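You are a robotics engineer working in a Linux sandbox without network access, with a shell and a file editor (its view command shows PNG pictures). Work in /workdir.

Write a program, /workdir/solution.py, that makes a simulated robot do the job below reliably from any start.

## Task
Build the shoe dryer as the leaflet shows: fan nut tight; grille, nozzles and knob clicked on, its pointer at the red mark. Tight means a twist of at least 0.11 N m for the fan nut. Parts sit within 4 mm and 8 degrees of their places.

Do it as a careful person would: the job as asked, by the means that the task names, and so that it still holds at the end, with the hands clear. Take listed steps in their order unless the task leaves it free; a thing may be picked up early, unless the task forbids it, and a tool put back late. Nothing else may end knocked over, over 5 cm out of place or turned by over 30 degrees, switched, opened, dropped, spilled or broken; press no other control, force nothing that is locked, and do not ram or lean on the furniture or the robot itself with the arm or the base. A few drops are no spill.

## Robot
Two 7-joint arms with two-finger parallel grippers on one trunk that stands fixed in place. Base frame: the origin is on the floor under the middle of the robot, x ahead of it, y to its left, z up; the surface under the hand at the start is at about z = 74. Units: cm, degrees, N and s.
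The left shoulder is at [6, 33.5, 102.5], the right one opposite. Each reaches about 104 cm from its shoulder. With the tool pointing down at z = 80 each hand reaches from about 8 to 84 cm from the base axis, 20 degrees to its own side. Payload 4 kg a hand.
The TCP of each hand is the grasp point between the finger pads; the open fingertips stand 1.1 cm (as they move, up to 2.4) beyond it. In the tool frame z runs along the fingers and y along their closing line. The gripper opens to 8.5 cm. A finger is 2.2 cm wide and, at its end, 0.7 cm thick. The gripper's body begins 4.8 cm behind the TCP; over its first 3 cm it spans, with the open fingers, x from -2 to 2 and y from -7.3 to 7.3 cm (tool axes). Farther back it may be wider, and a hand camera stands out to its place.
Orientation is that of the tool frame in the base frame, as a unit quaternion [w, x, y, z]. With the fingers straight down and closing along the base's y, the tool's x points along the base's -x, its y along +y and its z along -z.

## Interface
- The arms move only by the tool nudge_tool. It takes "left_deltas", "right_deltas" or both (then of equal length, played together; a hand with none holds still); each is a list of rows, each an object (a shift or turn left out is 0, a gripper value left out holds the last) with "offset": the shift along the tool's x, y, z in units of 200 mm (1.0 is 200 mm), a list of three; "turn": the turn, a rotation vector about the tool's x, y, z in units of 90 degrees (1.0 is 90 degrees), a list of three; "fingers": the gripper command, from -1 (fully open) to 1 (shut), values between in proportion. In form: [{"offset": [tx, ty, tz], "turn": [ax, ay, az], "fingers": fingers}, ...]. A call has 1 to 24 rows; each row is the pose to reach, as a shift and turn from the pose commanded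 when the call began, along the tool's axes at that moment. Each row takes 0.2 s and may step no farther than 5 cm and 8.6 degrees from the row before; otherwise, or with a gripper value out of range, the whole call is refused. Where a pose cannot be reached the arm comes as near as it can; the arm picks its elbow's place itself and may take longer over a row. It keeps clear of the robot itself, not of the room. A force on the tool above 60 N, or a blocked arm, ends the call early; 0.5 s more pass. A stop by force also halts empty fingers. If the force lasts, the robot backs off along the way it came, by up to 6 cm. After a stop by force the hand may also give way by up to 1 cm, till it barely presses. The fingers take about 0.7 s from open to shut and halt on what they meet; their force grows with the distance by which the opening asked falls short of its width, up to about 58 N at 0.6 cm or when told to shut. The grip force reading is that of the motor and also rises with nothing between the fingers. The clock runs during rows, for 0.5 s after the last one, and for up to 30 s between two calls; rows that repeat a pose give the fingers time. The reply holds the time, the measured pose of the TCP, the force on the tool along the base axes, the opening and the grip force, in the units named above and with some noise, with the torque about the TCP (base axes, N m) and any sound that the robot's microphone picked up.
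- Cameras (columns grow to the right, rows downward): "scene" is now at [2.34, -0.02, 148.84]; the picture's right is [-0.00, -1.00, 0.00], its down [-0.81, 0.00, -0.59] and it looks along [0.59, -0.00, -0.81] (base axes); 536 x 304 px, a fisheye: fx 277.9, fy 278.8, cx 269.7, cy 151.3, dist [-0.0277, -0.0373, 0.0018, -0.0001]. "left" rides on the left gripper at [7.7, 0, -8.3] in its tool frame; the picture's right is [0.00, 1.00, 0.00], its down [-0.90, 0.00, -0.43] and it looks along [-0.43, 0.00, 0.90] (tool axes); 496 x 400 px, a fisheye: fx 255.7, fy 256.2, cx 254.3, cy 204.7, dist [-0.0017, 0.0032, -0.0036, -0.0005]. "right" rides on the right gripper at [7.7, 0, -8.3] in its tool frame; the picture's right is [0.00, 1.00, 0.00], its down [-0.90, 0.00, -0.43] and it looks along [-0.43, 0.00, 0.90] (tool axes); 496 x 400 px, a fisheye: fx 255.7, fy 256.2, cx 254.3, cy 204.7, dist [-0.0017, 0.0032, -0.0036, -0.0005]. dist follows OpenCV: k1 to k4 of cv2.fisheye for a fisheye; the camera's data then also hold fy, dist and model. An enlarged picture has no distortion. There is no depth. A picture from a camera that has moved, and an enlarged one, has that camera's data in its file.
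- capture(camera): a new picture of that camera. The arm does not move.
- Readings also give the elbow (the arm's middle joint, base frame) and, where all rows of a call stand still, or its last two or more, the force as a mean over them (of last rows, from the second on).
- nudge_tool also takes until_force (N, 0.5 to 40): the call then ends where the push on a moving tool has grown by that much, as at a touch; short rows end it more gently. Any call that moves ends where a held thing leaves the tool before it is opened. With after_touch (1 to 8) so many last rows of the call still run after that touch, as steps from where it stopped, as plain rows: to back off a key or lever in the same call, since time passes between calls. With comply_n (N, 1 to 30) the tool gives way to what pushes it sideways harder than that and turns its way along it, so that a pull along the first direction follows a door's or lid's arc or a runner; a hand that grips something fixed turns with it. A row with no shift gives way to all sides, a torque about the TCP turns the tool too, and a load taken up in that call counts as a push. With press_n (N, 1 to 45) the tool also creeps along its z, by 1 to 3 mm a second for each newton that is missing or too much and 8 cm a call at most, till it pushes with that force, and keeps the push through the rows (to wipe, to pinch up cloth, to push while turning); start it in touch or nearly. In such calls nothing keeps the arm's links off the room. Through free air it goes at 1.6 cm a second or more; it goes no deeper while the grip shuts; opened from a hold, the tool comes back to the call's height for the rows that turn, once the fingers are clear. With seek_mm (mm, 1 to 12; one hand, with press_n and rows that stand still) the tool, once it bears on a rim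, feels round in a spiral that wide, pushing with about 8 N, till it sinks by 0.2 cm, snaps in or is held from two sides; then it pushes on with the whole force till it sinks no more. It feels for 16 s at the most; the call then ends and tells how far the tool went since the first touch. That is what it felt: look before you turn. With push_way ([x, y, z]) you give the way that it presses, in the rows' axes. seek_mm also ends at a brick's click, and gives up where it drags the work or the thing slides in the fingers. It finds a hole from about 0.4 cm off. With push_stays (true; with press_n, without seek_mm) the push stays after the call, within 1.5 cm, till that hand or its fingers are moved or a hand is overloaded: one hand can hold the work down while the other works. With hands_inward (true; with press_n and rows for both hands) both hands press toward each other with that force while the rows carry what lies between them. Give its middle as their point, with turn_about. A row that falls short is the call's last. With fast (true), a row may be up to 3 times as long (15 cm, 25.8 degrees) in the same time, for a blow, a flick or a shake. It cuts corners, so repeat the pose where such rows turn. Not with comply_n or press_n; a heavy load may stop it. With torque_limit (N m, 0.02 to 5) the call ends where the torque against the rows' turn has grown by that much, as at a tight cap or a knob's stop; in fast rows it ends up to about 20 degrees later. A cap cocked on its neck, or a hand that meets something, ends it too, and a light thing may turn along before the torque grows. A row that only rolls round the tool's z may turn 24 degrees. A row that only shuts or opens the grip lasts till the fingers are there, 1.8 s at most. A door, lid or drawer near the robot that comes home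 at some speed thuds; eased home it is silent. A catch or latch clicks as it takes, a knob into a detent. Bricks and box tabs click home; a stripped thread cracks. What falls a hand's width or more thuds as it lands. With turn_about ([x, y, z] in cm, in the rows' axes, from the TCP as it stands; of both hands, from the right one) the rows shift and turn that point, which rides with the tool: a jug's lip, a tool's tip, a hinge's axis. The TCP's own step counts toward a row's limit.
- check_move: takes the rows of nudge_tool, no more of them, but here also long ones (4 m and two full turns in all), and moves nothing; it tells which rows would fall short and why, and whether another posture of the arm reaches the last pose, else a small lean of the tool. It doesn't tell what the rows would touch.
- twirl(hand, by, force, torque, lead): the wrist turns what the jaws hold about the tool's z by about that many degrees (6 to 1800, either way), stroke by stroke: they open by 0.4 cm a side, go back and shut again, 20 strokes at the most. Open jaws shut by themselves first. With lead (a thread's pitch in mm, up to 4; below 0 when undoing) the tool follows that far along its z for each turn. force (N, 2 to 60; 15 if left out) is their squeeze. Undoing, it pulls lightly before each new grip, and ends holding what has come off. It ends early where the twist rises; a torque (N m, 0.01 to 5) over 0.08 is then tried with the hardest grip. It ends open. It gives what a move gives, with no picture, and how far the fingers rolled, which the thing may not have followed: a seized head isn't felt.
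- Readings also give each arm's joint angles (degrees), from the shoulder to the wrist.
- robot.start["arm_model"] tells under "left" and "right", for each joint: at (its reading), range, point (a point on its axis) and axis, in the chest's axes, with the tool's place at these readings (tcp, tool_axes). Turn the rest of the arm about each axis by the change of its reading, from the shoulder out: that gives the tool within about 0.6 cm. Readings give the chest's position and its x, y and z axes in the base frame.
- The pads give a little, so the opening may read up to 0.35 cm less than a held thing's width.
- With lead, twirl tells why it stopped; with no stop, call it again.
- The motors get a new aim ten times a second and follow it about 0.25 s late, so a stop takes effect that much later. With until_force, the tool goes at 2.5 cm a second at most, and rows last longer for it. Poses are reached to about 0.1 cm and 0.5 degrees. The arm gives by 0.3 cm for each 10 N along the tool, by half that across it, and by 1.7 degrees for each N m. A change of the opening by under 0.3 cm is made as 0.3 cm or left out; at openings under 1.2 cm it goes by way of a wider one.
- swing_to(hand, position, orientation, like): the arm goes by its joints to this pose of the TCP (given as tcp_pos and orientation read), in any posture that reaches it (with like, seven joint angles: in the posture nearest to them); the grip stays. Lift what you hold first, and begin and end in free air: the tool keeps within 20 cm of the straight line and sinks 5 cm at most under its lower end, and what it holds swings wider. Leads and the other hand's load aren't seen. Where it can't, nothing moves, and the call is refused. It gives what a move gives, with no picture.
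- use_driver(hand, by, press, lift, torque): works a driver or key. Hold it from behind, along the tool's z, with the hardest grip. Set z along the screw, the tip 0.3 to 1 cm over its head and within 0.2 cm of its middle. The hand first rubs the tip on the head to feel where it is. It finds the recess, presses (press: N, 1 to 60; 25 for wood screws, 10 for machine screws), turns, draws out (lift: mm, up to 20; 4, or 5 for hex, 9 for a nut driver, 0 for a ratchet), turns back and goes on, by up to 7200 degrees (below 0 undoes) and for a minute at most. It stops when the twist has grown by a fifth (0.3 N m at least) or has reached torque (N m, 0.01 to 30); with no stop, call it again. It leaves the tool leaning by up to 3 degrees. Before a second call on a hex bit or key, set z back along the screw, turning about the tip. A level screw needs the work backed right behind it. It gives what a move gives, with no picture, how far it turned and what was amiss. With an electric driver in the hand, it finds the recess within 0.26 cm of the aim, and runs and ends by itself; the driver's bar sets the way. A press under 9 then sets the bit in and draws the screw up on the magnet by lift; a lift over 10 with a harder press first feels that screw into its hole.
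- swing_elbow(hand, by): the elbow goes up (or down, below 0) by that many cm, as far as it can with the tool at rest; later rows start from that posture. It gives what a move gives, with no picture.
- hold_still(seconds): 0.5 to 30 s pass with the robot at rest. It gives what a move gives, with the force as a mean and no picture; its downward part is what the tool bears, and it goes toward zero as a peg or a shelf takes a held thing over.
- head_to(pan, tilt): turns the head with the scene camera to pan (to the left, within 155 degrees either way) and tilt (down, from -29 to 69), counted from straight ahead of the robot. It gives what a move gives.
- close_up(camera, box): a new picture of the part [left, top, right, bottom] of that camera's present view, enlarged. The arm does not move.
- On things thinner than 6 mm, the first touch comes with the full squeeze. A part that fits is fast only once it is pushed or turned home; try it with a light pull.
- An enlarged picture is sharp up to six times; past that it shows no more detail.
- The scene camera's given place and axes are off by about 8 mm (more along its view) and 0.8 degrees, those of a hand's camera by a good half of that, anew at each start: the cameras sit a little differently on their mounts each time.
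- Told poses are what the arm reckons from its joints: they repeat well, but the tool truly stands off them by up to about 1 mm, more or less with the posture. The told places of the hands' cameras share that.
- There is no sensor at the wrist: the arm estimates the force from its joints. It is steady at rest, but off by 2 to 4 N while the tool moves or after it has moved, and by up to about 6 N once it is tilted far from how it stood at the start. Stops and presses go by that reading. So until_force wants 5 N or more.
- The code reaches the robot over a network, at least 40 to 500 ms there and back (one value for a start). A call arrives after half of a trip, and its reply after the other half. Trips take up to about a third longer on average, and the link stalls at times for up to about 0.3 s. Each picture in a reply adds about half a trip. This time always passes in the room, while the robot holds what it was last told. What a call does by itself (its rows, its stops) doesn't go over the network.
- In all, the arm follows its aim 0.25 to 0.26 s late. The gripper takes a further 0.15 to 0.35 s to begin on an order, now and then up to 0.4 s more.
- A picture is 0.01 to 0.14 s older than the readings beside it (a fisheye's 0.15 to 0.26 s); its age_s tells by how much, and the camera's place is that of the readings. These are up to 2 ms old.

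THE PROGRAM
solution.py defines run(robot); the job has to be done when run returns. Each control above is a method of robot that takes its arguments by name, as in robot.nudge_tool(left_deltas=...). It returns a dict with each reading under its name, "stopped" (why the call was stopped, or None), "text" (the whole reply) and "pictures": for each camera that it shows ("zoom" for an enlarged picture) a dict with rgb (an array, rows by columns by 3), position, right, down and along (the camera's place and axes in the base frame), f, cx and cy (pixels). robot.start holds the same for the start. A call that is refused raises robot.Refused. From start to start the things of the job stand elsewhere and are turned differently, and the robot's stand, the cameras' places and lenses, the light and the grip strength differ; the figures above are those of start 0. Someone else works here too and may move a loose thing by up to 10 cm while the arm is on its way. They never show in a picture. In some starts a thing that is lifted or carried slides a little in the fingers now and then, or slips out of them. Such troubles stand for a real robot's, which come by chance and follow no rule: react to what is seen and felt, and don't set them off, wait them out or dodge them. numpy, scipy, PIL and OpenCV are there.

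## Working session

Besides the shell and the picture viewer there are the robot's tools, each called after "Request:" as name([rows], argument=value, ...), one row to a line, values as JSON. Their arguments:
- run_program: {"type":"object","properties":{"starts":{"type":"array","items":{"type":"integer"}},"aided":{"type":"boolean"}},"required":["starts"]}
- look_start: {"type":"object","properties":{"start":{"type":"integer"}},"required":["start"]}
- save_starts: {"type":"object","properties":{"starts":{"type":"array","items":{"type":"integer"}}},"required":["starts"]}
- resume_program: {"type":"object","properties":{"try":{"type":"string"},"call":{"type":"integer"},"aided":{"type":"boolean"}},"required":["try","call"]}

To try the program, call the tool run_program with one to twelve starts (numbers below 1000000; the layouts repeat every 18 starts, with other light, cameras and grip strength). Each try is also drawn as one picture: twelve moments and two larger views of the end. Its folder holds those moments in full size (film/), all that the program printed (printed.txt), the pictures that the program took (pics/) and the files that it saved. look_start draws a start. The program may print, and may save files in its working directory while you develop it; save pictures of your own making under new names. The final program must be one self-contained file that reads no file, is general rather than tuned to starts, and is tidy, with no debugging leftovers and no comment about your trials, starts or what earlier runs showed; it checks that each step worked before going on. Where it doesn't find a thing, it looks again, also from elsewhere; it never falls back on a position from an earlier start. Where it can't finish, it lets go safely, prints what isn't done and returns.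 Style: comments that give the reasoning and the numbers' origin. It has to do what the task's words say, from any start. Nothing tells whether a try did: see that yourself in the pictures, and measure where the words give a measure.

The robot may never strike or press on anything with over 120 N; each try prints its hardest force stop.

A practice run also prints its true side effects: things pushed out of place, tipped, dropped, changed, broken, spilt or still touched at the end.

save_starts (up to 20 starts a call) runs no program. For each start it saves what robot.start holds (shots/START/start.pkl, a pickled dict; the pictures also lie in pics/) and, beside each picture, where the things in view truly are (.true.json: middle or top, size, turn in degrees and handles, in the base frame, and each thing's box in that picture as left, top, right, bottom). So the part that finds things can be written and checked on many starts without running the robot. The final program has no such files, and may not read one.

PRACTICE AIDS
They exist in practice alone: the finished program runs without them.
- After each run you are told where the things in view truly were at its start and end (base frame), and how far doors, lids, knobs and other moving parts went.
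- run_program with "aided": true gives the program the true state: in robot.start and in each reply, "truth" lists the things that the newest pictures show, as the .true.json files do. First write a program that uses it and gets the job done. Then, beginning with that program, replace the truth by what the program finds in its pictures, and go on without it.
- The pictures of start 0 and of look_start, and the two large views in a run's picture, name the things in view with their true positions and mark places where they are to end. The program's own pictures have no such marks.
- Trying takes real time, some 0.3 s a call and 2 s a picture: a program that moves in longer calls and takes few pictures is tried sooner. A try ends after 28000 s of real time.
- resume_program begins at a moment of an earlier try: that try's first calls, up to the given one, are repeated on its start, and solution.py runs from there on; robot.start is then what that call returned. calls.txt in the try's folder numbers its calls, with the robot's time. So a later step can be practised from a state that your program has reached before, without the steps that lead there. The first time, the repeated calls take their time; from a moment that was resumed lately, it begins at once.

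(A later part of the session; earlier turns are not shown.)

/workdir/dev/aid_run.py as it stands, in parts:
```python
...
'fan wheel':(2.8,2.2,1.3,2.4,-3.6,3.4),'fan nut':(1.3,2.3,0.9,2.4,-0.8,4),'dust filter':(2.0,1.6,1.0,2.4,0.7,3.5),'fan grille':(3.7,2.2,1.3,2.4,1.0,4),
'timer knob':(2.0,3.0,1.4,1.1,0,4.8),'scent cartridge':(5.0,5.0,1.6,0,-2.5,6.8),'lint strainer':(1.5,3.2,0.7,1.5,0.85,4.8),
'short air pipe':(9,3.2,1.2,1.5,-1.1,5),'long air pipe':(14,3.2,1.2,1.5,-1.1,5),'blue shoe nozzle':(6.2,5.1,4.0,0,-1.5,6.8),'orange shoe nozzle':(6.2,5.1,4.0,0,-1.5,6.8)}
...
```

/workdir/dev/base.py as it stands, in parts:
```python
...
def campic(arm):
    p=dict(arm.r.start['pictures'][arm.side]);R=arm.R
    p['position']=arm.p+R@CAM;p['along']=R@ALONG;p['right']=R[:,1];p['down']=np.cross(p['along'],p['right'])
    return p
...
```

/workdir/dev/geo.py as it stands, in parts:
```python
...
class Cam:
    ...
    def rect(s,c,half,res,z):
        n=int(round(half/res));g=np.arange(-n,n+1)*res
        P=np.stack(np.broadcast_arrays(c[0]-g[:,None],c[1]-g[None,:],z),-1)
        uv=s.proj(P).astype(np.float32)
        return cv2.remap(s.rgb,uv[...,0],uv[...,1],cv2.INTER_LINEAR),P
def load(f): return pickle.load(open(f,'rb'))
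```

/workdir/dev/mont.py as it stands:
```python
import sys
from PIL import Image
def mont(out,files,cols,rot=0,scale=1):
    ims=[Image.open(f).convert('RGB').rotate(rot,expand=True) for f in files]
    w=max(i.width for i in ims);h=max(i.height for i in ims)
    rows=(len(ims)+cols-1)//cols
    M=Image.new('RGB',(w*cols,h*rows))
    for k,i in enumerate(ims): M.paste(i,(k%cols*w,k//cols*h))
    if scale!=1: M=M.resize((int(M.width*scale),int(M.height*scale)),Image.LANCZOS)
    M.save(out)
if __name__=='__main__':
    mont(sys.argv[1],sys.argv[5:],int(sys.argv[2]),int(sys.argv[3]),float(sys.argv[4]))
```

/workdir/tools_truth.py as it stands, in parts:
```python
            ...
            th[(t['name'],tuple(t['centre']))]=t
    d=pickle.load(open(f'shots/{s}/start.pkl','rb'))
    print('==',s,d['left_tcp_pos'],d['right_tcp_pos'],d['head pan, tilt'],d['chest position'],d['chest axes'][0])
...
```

View /tmp/m.png

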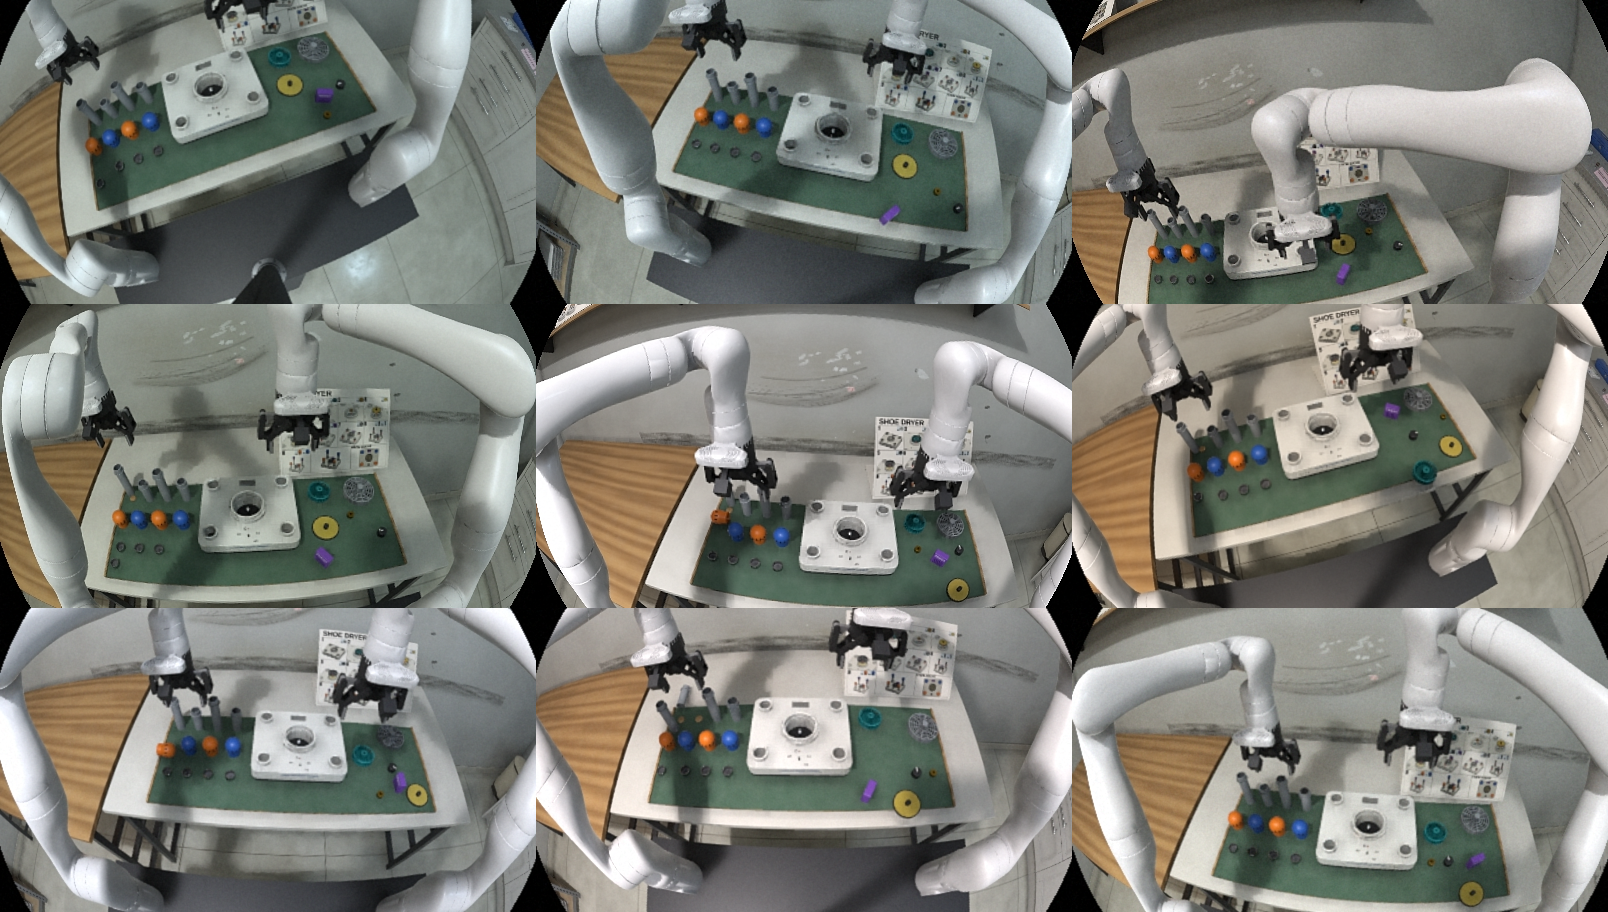

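```bash
cd /workdir; cat > /tmp/a.py <<'E'
import sys;sys.path.insert(0,'dev')
from geo import *
import json
ims=[]
for s in range(18):
    d=load(f'shots/{s}/start.pkl');c=Cam(d['pictures']['scene'])
    T=json.load(open(f'shots/{s}/pics/000_scene.true.json'))['things']
    b=[t['centre'] for t in T if t['name']=='lint strainer'];b=np.array(b)
    im,P=c.rect([np.median(b[:,0])+10,b[:,1].min()+14],24,0.15,77)
    im=im.copy();cv2.putText(im,str(s),(5,20),0,0.7,(255,0,0),2);ims.append(im)
    print(s,[(t['name'],t['centre'],t['tilt']) for t in T if t['tilt']>3 or 'orange' in t['name']])
M=np.vstack([np.hstack(ims[i*6:i*6+6]) for i in range(3)])
cv2.imwrite('/tmp/m.png',M[...,::-1])
E
python3 /tmp/a.py
```

```text
0 []
1 []
2 []
3 []
4 []
5 []
6 []
7 []
8 []
9 []
10 []
11 []
12 []
13 [('short air pipe', [67.9, 47.1, 75.8], 87)]
14 []
15 []
16 []
17 []
```

View /tmp/m.png

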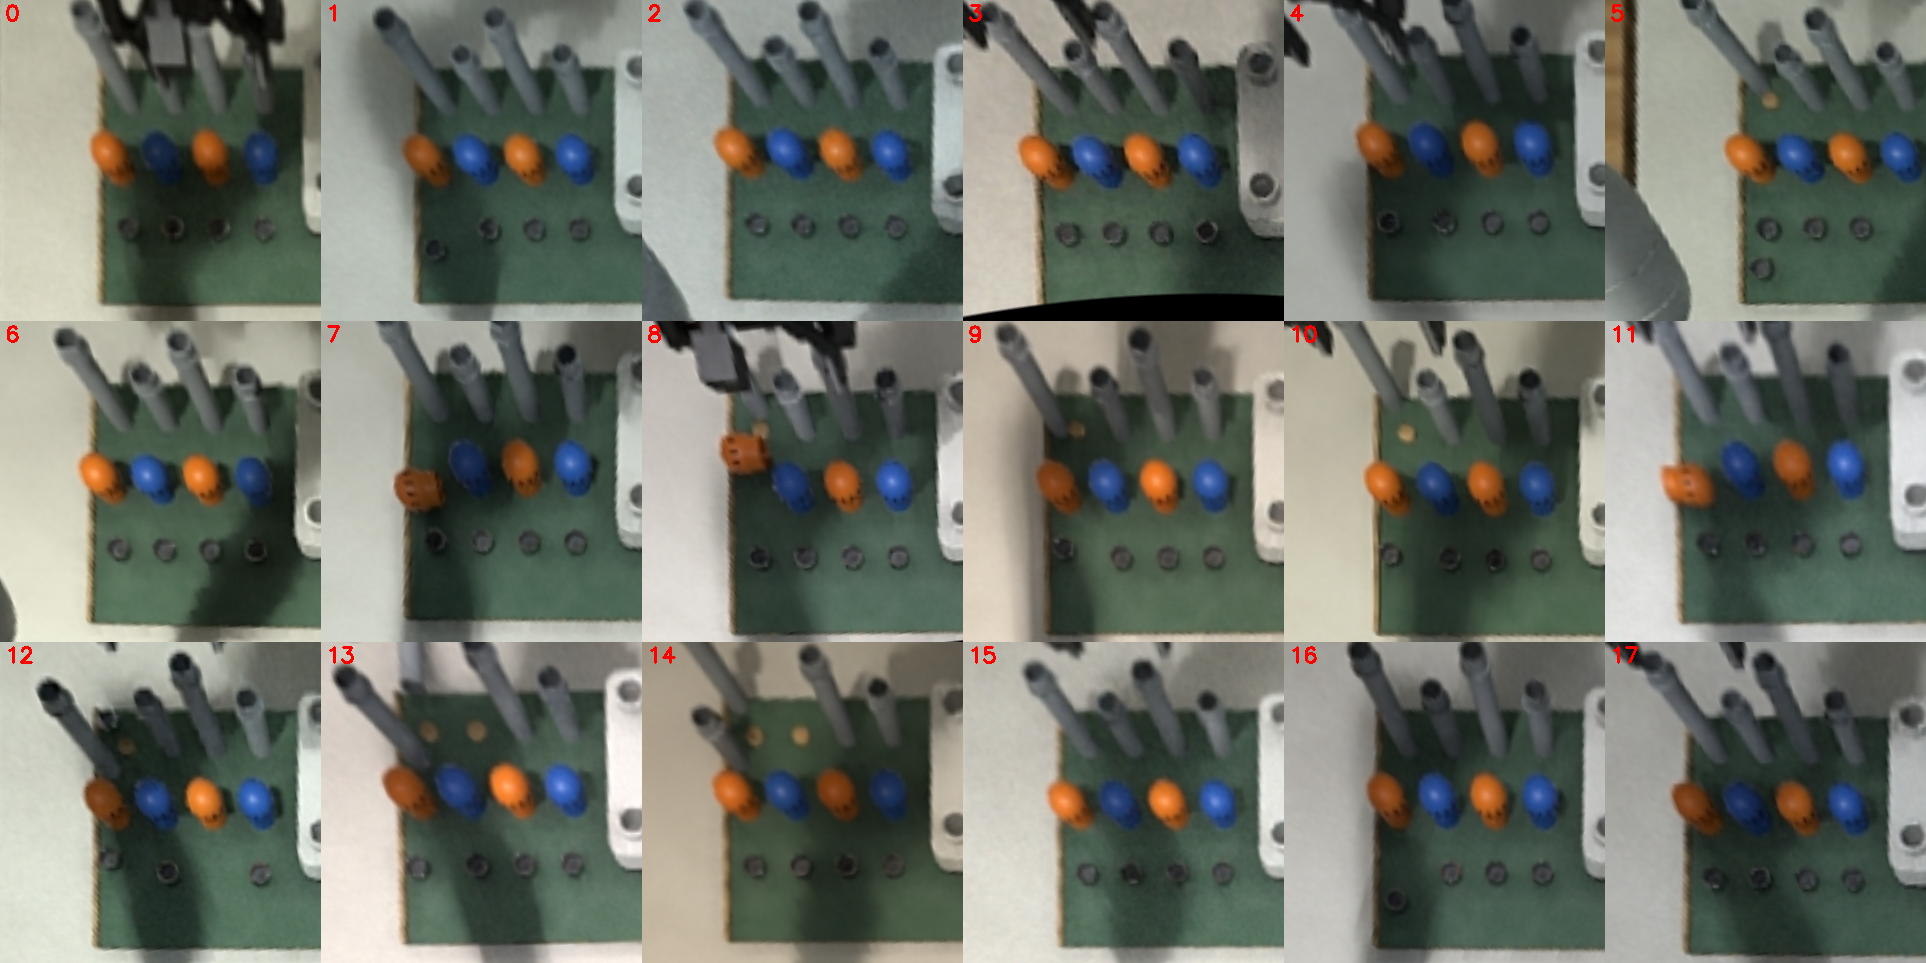

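```bash
cd /workdir; ls runs/007_start0/*.png | xargs -n1 basename | tr '\n' ' '; cd runs/005_start0; python3 ../../dev/mont.py /tmp/m.png 5 0 0.72 fan_a.png nut_a.png filter_a.png grille_a.png knob_a.png cart_a.png strainer_a.png pipe_a.png nozzle_a.png long_b.png sockL_a.png shaft_a.png slot_a.png spindle_a.png nozzle_b.png
```

```text
cart_0.png cart_1.png cart_2.png fan_0.png fan_1.png fan_2.png film.png filter_0.png filter_1.png filter_2.png grille_0.png grille_1.png grille_2.png knob_0.png knob_1.png knob_2.png nozzle_0.png nozzle_1.png nozzle_2.png nut_0.png nut_1.png nut_2.png pipe_0.png pipe_1.png pipe_2.png shaft_0.png shaft_1.png shaft_2.png slot_0.png slot_1.png slot_2.png sockB_0.png sockB_1.png sockB_2.png sockC_0.png sockC_1.png sockC_2.png sockL_0.png sockL_1.png sockL_2.png sockR_0.png sockR_1.png sockR_2.png spindle_0.png spindle_1.png spindle_2.png strainer_0.png strainer_1.png strainer_2.png well_0.png well_1.png well_2.png 
```

View /tmp/m.png

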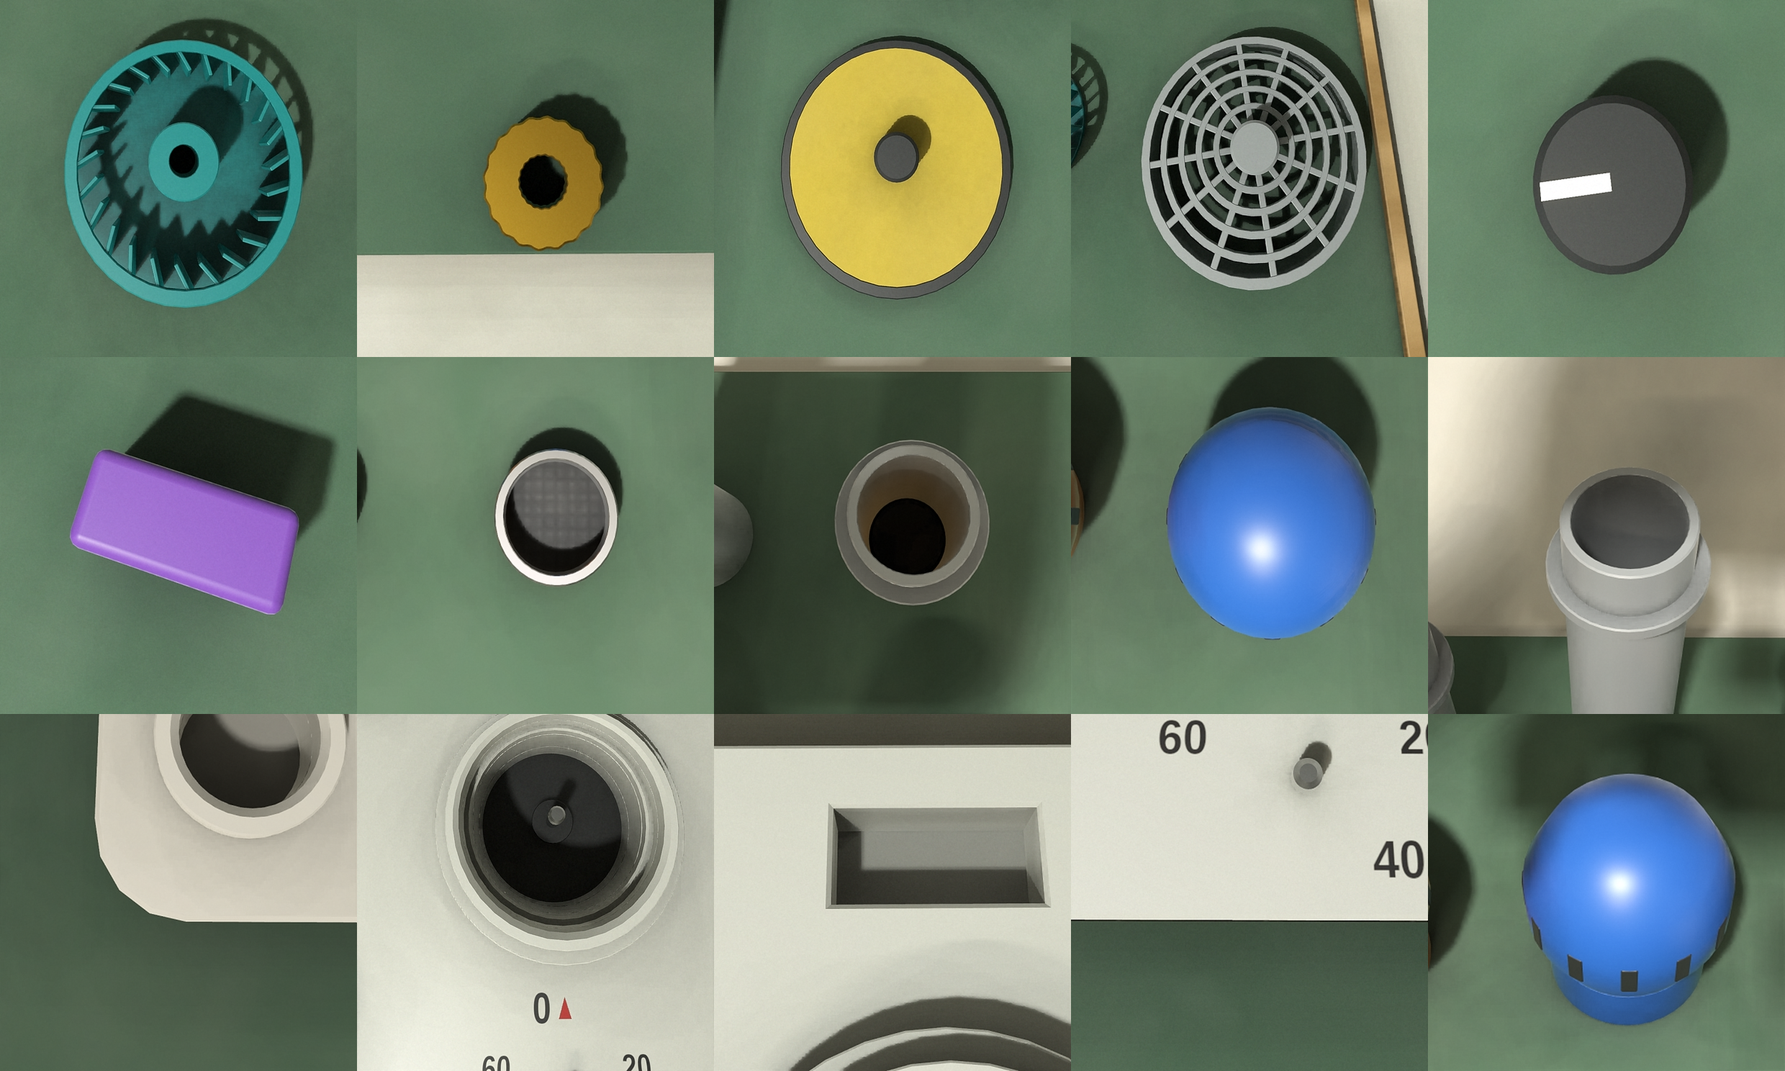

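```bash
cd /workdir; grep -n "in hand" runs/010_start*/printed.txt | awk '{print}' | grep -A1 lifted | grep -v '^--' | python3 -c "
import sys,re,numpy as np
L=[l for l in sys.stdin]
for a,b in zip(L,L[1:]):
    if 'lifted' in a and 'hover' in b:
        f=lambda s:np.array(re.search(r'\[(.*?)\]',s).group(1).split(),float)
        if np.linalg.norm(f(a)-f(b))>0.25: print(a.strip());print('   ',b.strip())
"; cat runs/009_start0/printed.txt | cut -c1-260 | sed -n 1,60p; cat dev/base.py | head -60
```

```text
runs/010_start1/printed.txt:15:    lifted in hand [-0.05 -0.01  2.49] tilt 0 yaw -90.0 w 1.57 t 87.7
    runs/010_start1/printed.txt:17:    hover in hand [-4.88 -3.02 11.98] tilt 0 yaw -88.0 w 0.0 t 90.5
runs/010_start1/printed.txt:91:    lifted in hand [0.   0.01 1.14] tilt 0 yaw -90.0 w 5.0 t 478.0
    runs/010_start1/printed.txt:92:    hover in hand [-0.05  0.08  1.5 ] tilt 6 yaw -117.0 w 4.93 t 483.4
runs/010_start3/printed.txt:60:    lifted in hand [-0.98 -0.02  8.11] tilt 0 yaw -90.0 w 3.19 t 253.8
    runs/010_start3/printed.txt:62:    hover in hand [-3.1  -2.49 22.94] tilt 3 yaw -123.0 w 0.0 t 255.4
runs/010_start7/printed.txt:40:    lifted in hand [-0.    0.03  2.98] tilt 0 yaw 82.0 w 4.99 t 172.0
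    runs/010_start7/printed.txt:41:    hover in hand [-0.02 -0.    3.56] tilt 0 yaw 90.0 w 4.99 t 176.8
runs/010_start7/printed.txt:64:    lifted in hand [0.05 0.05 2.4 ] tilt 0 yaw -90.0 w 3.2 t 286.4
    runs/010_start7/printed.txt:66:    hover in hand [ 1.33  5.22 15.58] tilt 0 yaw -141.0 w 0.0 t 288.9
== fan wheel [65.2, -33.7, 76.3] [59.  -7.  80.5]
    grip t=22.1 tcp_pos=[65.22, -33.69, 78.76] contact_force=[-1.1, 0.8, 3.0] mean force=[-1.24, 0.06, 3.17] grip_width=2.21 grasp_force=57.7 | 
    gripped in hand [ 0.   -0.02  2.46] tilt 0 yaw -180.0 w 2.21 t 22.1
    lifted in hand [-0.01 -0.03  2.48] tilt 0 yaw -180.0 w 2.21 t 23.8
    hover in hand [ 0.01 -0.02  2.45] tilt 0 yaw -153.0 w 2.21 t 27.2
    down: bottom at -3.75 t=35.0 tcp_pos=[59.01, -6.94, 80.65] contact_force=[-1.2, -1.2, 1.9] grip_width=2.21 grasp_force=57.7 | stopped in row 4 (right hand): the force on the tool changed by as much as was asked; the commanded pose now lies on the row's lin
    press: bottom at -3.84 t=37.9 tcp_pos=[59.09, -6.96, 80.56] contact_force=[-3.9, -0.8, 15.4] mean force=[-3.44, -0.74, 13.53] grip_width=2.21 grasp_force=57.8 | 
    pressed in hand [0.05 0.02 2.46] tilt 0 yaw -153.0 w 2.21 t 37.9
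    END [ 0.   0.1 -3.7] tilt 0 yaw -153.0
== fan nut [37.8, -40.0, 75.5] [59.  -7.  80.5]
    grip t=54.2 tcp_pos=[37.85, -39.92, 77.62] contact_force=[0.5, 0.6, 1.8] mean force=[0.44, 0.25, 1.74] grip_width=2.29 grasp_force=58.1 | 
    gripped in hand [-0.09 -0.05  2.02] tilt 0 yaw -140.0 w 2.29 t 54.2
    lifted in hand [-0.04  0.02  1.99] tilt 0 yaw -140.0 w 2.29 t 55.8
    hover in hand [-0.09 -0.04  2.12] tilt 1 yaw -102.0 w 2.29 t 60.1
    down: bottom at -0.2 t=63.3 tcp_pos=[58.98, -6.97, 83.09] contact_force=[-0.9, -1.1, 2.0] grip_width=2.21 grasp_force=57.2 | stopped in row 7 (right hand): the force on the tool changed by as much as was asked; the commanded pose now lies on the row's line
    twirl: bottom at -0.61 t=130.2 tcp_pos=[59.04, -7.01, 82.68] contact_force=[-2.4, 1.5, -0.2] mean force=[-1.96, 1.26, -0.67] grip_width=3.41 grasp_force=0.0 | fingers rolled: 1000.0 / strokes: 6
    tw in hand [0.04 0.02 1.98] tilt 0 yaw -28.0 w 3.41 t 130.2
    twirl: bottom at -0.82 t=190.6 tcp_pos=[58.98, -7.03, 82.47] contact_force=[1.5, 0.1, 0.5] mean force=[1.72, 0.02, 0.53] grip_width=3.41 grasp_force=0.0 | fingers rolled: 720.0 / strokes: 5
    tw in hand [-0.01  0.02  2.07] tilt 0 yaw -28.0 w 3.41 t 190.6
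    twirl: bottom at -0.87 t=242.9 tcp_pos=[58.97, -7.04, 82.42] contact_force=[-2.0, -0.6, -0.8] mean force=[-1.85, -0.53, -0.83] grip_width=3.41 grasp_force=0.0 | fingers rolled: 424.0 / strokes: 5 / stopped: the twist at the wrist rose to the torque asked f
    tw in hand [ 0.03 -0.03  2.12] tilt 0 yaw -101.0 w 3.41 t 242.9
    END [ 0.    0.   -0.85] tilt 0 yaw -101.0
== dust filter [54.5, -31.0, 75.9] [59.  -7.  80.5]
    grip t=257.7 tcp_pos=[54.52, -30.98, 78.28] contact_force=[-0.4, 0.1, 1.8] mean force=[-0.37, 0.03, 1.89] grip_width=1.61 grasp_force=57.9 | 
    gripped in hand [-0.02  0.08  2.38] tilt 0 yaw -90.0 w 1.61 t 257.7
    lifted in hand [-0.04  0.05  2.4 ] tilt 0 yaw -90.0 w 1.61 t 259.3
    hover in hand [0.02 0.01 2.41] tilt 1 yaw -67.0 w 1.61 t 262.6
    down: bottom at 0.45 t=266.4 tcp_pos=[58.97, -7.0, 84.37] contact_force=[-2.9, 1.3, 7.1] grip_width=1.61 grasp_force=57.9 | 
    press: bottom at 0.43 t=269.4 tcp_pos=[58.99, -6.98, 84.35] contact_force=[-4.7, -1.0, 14.7] mean force=[-4.47, -1.02, 14.07] grip_width=1.61 grasp_force=57.6 | 
    pressed in hand [-0.06  0.08  2.35] tilt 1 yaw -67.0 w 1.61 t 269.4
    END [0.1 0.  0.5] tilt 1 yaw -67.0
== fan grille [64.5, -46.7, 76.7] [59.  -7.  80.5]
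    grip t=285.4 tcp_pos=[64.46, -46.63, 79.66] contact_force=[-0.8, 0.2, 2.4] mean force=[-1.46, 0.69, 1.89] grip_width=2.16 grasp_force=57.6 | 
    gripped in hand [-0.08  0.06  2.96] tilt 0 yaw -111.0 w 2.16 t 285.4
    lifted in hand [-0.08  0.01  2.88] tilt 0 yaw -111.0 w 2.16 t 287.0
    hover in hand [-0.11  0.01  2.94] tilt 1 yaw -71.0 w 2.16 t 291.2
    down: bottom at 1.26 t=295.2 tcp_pos=[59.0, -6.97, 86.56] contact_force=[-1.6, 0.1, 3.1] grip_width=2.16 grasp_force=57.7 | stopped in row 9 (right hand): the force on the tool changed by as much as was asked; the commanded pose now lies on the row's line,
    press: bottom at 0.81 t=298.1 tcp_pos=[58.96, -6.93, 86.11] contact_force=[-14.8, -6.2, 44.8] mean force=[-11.73, -5.19, 35.66] grip_width=2.16 grasp_force=57.7 | heard: snap
    pressed in hand [-0.07 -0.01  2.51] tilt 0 yaw -72.0 w 2.16 t 298.1
    END [0.   0.   1.25] tilt 0 yaw -72.0
== timer knob [46.8, -44.6, 75.9] [49.2 -7.  80.5]
    grip t=314.6 tcp_pos=[46.84, -44.68, 77.85] contact_force=[-1.0, 1.2, 1.1] mean force=[-1.06, 1.17, 1.21] grip_width=2.91 grasp_force=57.8 | 
    gripped in hand [0.1  0.02 1.95] tilt 0 yaw 7.0 w 2.91 t 314.6
    lifted in hand [ 0.05 -0.03  1.89] tilt 0 yaw 7.0 w 2.91 t 316.3
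    hover in hand [0.01 0.02 1.92] tilt 0 yaw -91.0 w 2.91 t 321.1
    down: bottom at 0.08 t=324.7 tcp_pos=[49.23, -6.97, 83.52] contact_force=[-1.5, -0.1, 2.5] grip_width=2.91 grasp_force=57.9 | stopped in row 8 (right hand): the force on the tool changed by as much as was asked; the commanded pose now lies on the row's lin
    press: bottom at -0.67 t=326.7 tcp_pos=[49.27, -7.02, 82.77] contact_force=[-2.4, 1.5, 3.5] mean force=[-7.17, -4.85, 26.19] grip_width=2.96 grasp_force=57.7 | heard: snap / stops so far: 1, the hardest at 60 N / stopped in row 8 (right hand): the force on
    pressed in hand [ 0.01 -0.03  1.27] tilt 0 yaw -94.0 w 2.96 t 326.7
    END [0.1 0.  0. ] tilt 0 yaw -94.0
== scent cartridge [41.8, -28.1, 77.4] [68.6 -7.  80.5]
    grip t=349.6 tcp_pos=[41.81, -28.1, 80.33] contact_force=[-2.2, 0.4, 2.9] mean force=[-1.26, 0.67, 2.02] grip_width=2.21 grasp_force=57.9 | stops so far: 1, the hardest at 60 N
    gripped in hand [-0.    0.03  2.93] tilt 0 yaw 73.0 w 2.21 t 349.6
    lifted in hand [-0.05 -0.01  2.94] tilt 0 yaw 73.0 w 2.21 t 351.3
    hover in hand [-0.01  0.    2.91] tilt 0 yaw 180.0 w 2.21 t 356.9
    DROPPED {'name': 'scent cartridge', 'centre': [68.5, -6.9, 83.9], 'size': [5.0, 2.2, 5.0], 'yaw': 180.0, 'tilt': 0, 'foot_top_z': [81.4, 86.4]}
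== lint strainer [47.5, 14.0, 75.6] [ 67.4 -17.8  80.5]
    grip t=379.7 tcp_pos=[46.79, 14.38, 78.03] contact_force=[-1.8, -0.7, 0.0] mean force=[-1.66, -0.64, -0.02] grip_width=3.2 grasp_force=57.9 | stops so far: 1, the hardest at 60 N
    gripped in hand [-0.04  0.04  2.46] tilt 0 yaw -90.0 w 3.2 t 379.7
    lifted in hand [0.01 0.05 2.49] tilt 0 yaw -90.0 w 3.2 t 381.4
    hover in hand [-0.02 -0.04  2.52] tilt 0 yaw -101.0 w 3.2 t 384.6
import numpy as np, cv2, pickle
from scipy.spatial.transform import Rotation as Rot
DOWN=np.diag([-1.,1,-1])
def Rz(d): return Rot.from_euler('z',d,degrees=True).as_matrix()
def Ry(d): return Rot.from_euler('y',d,degrees=True).as_matrix()
def Rx(d): return Rot.from_euler('x',d,degrees=True).as_matrix()
def q2R(q): return Rot.from_quat([q[1],q[2],q[3],q[0]]).as_matrix()
def R2q(R):
    x,y,z,w=Rot.from_matrix(R).as_quat(); return [w,x,y,z]
class Arm:
    def __init__(s,robot,side):
        s.r=robot;s.side=side;s.last=robot.start;s.f=None
    @property
    def p(s): return np.array(s.last[s.side+'_tcp_pos'],float)
    @property
    def R(s): return q2R(s.last[s.side+'_orientation'])
    def rows(s,p,R,f=None,step=4.,ang=7.):
        d=s.R.T@(np.array(p,float)-s.p); rv=Rot.from_matrix(s.R.T@R).as_rotvec(degrees=True)
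        n=int(max(1,np.ceil(np.linalg.norm(d)/step),np.ceil(np.linalg.norm(rv)/ang)))
        out=[]
        for i in range(1,n+1):
            row={'offset':list(d*i/n/20),'turn':list(rv*i/n/90)}
            if f is not None: row['fingers']=f
            out.append(row)
        return out
    def nudge(s,rows,**k):
        s.last=s.r.nudge_tool(**{s.side+'_deltas':rows},**k); return s.last
    def go(s,p,R=None,f=None,step=4.,**k):
        R=s.R if R is None else R
        while True:
            rows=s.rows(p,R,f,step)
            r=s.nudge(rows[:24],**k)
            if len(rows)<=24 or r['stopped']: return r
def save(name,pic):
    pickle.dump(pic,open(name+'.pkl','wb'))
CAM=np.array([7.7,0,-8.3]); ALONG=np.array([-0.43,0,0.9028])
def proj(pic,P):
    P=np.atleast_2d(np.array(P,float))-pic['position']
    x,y,z=P@pic['right'],P@pic['down'],P@pic['along']
    if pic.get('model')=='fisheye':
        r=np.hypot(x,y)+1e-12;t=np.arctan2(r,z);k=pic['dist']
        td=t*(1+k[0]*t**2+k[1]*t**4+k[2]*t**6+k[3]*t**8)
        return np.c_[pic['cx']+pic['f']*td*x/r,pic['cy']+pic['fy']*td*y/r]
    return np.c_[pic['cx']+pic['f']*x/z,pic['cy']+pic['f']*y/z]
def campic(arm):
    p=dict(arm.r.start['pictures'][arm.side]);R=arm.R
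    p['position']=arm.p+R@CAM;p['along']=R@ALONG;p['right']=R[:,1];p['down']=np.cross(p['along'],p['right'])
    return p
def zoom(arm,P,half,name=None):
    c=campic(arm);u=proj(c,P)[0];h=max(41,c['f']*half/np.linalg.norm(np.array(P)-c['position']))
    h=min(h,199)
    u=np.clip(u,[h,h],[496-h,400-h])
    r=arm.r.close_up(camera=arm.side,box=[int(u[0]-h),int(u[1]-h),int(u[0]+h),int(u[1]+h)])
    z=r['pictures']['zoom']
    if name:
        z=dict(z);z['tcp']=arm.p;z['R']=arm.R;z['side']=arm.side;save(name,z);cv2.imwrite(name+'.png',z['rgb'][::-1,::-1,::-1])
    return z
def view(arm,P,dist,R,off=0):
    # camera looks at P, off degrees toward picture top
    d=R@(Ry(-off)@ALONG)
```

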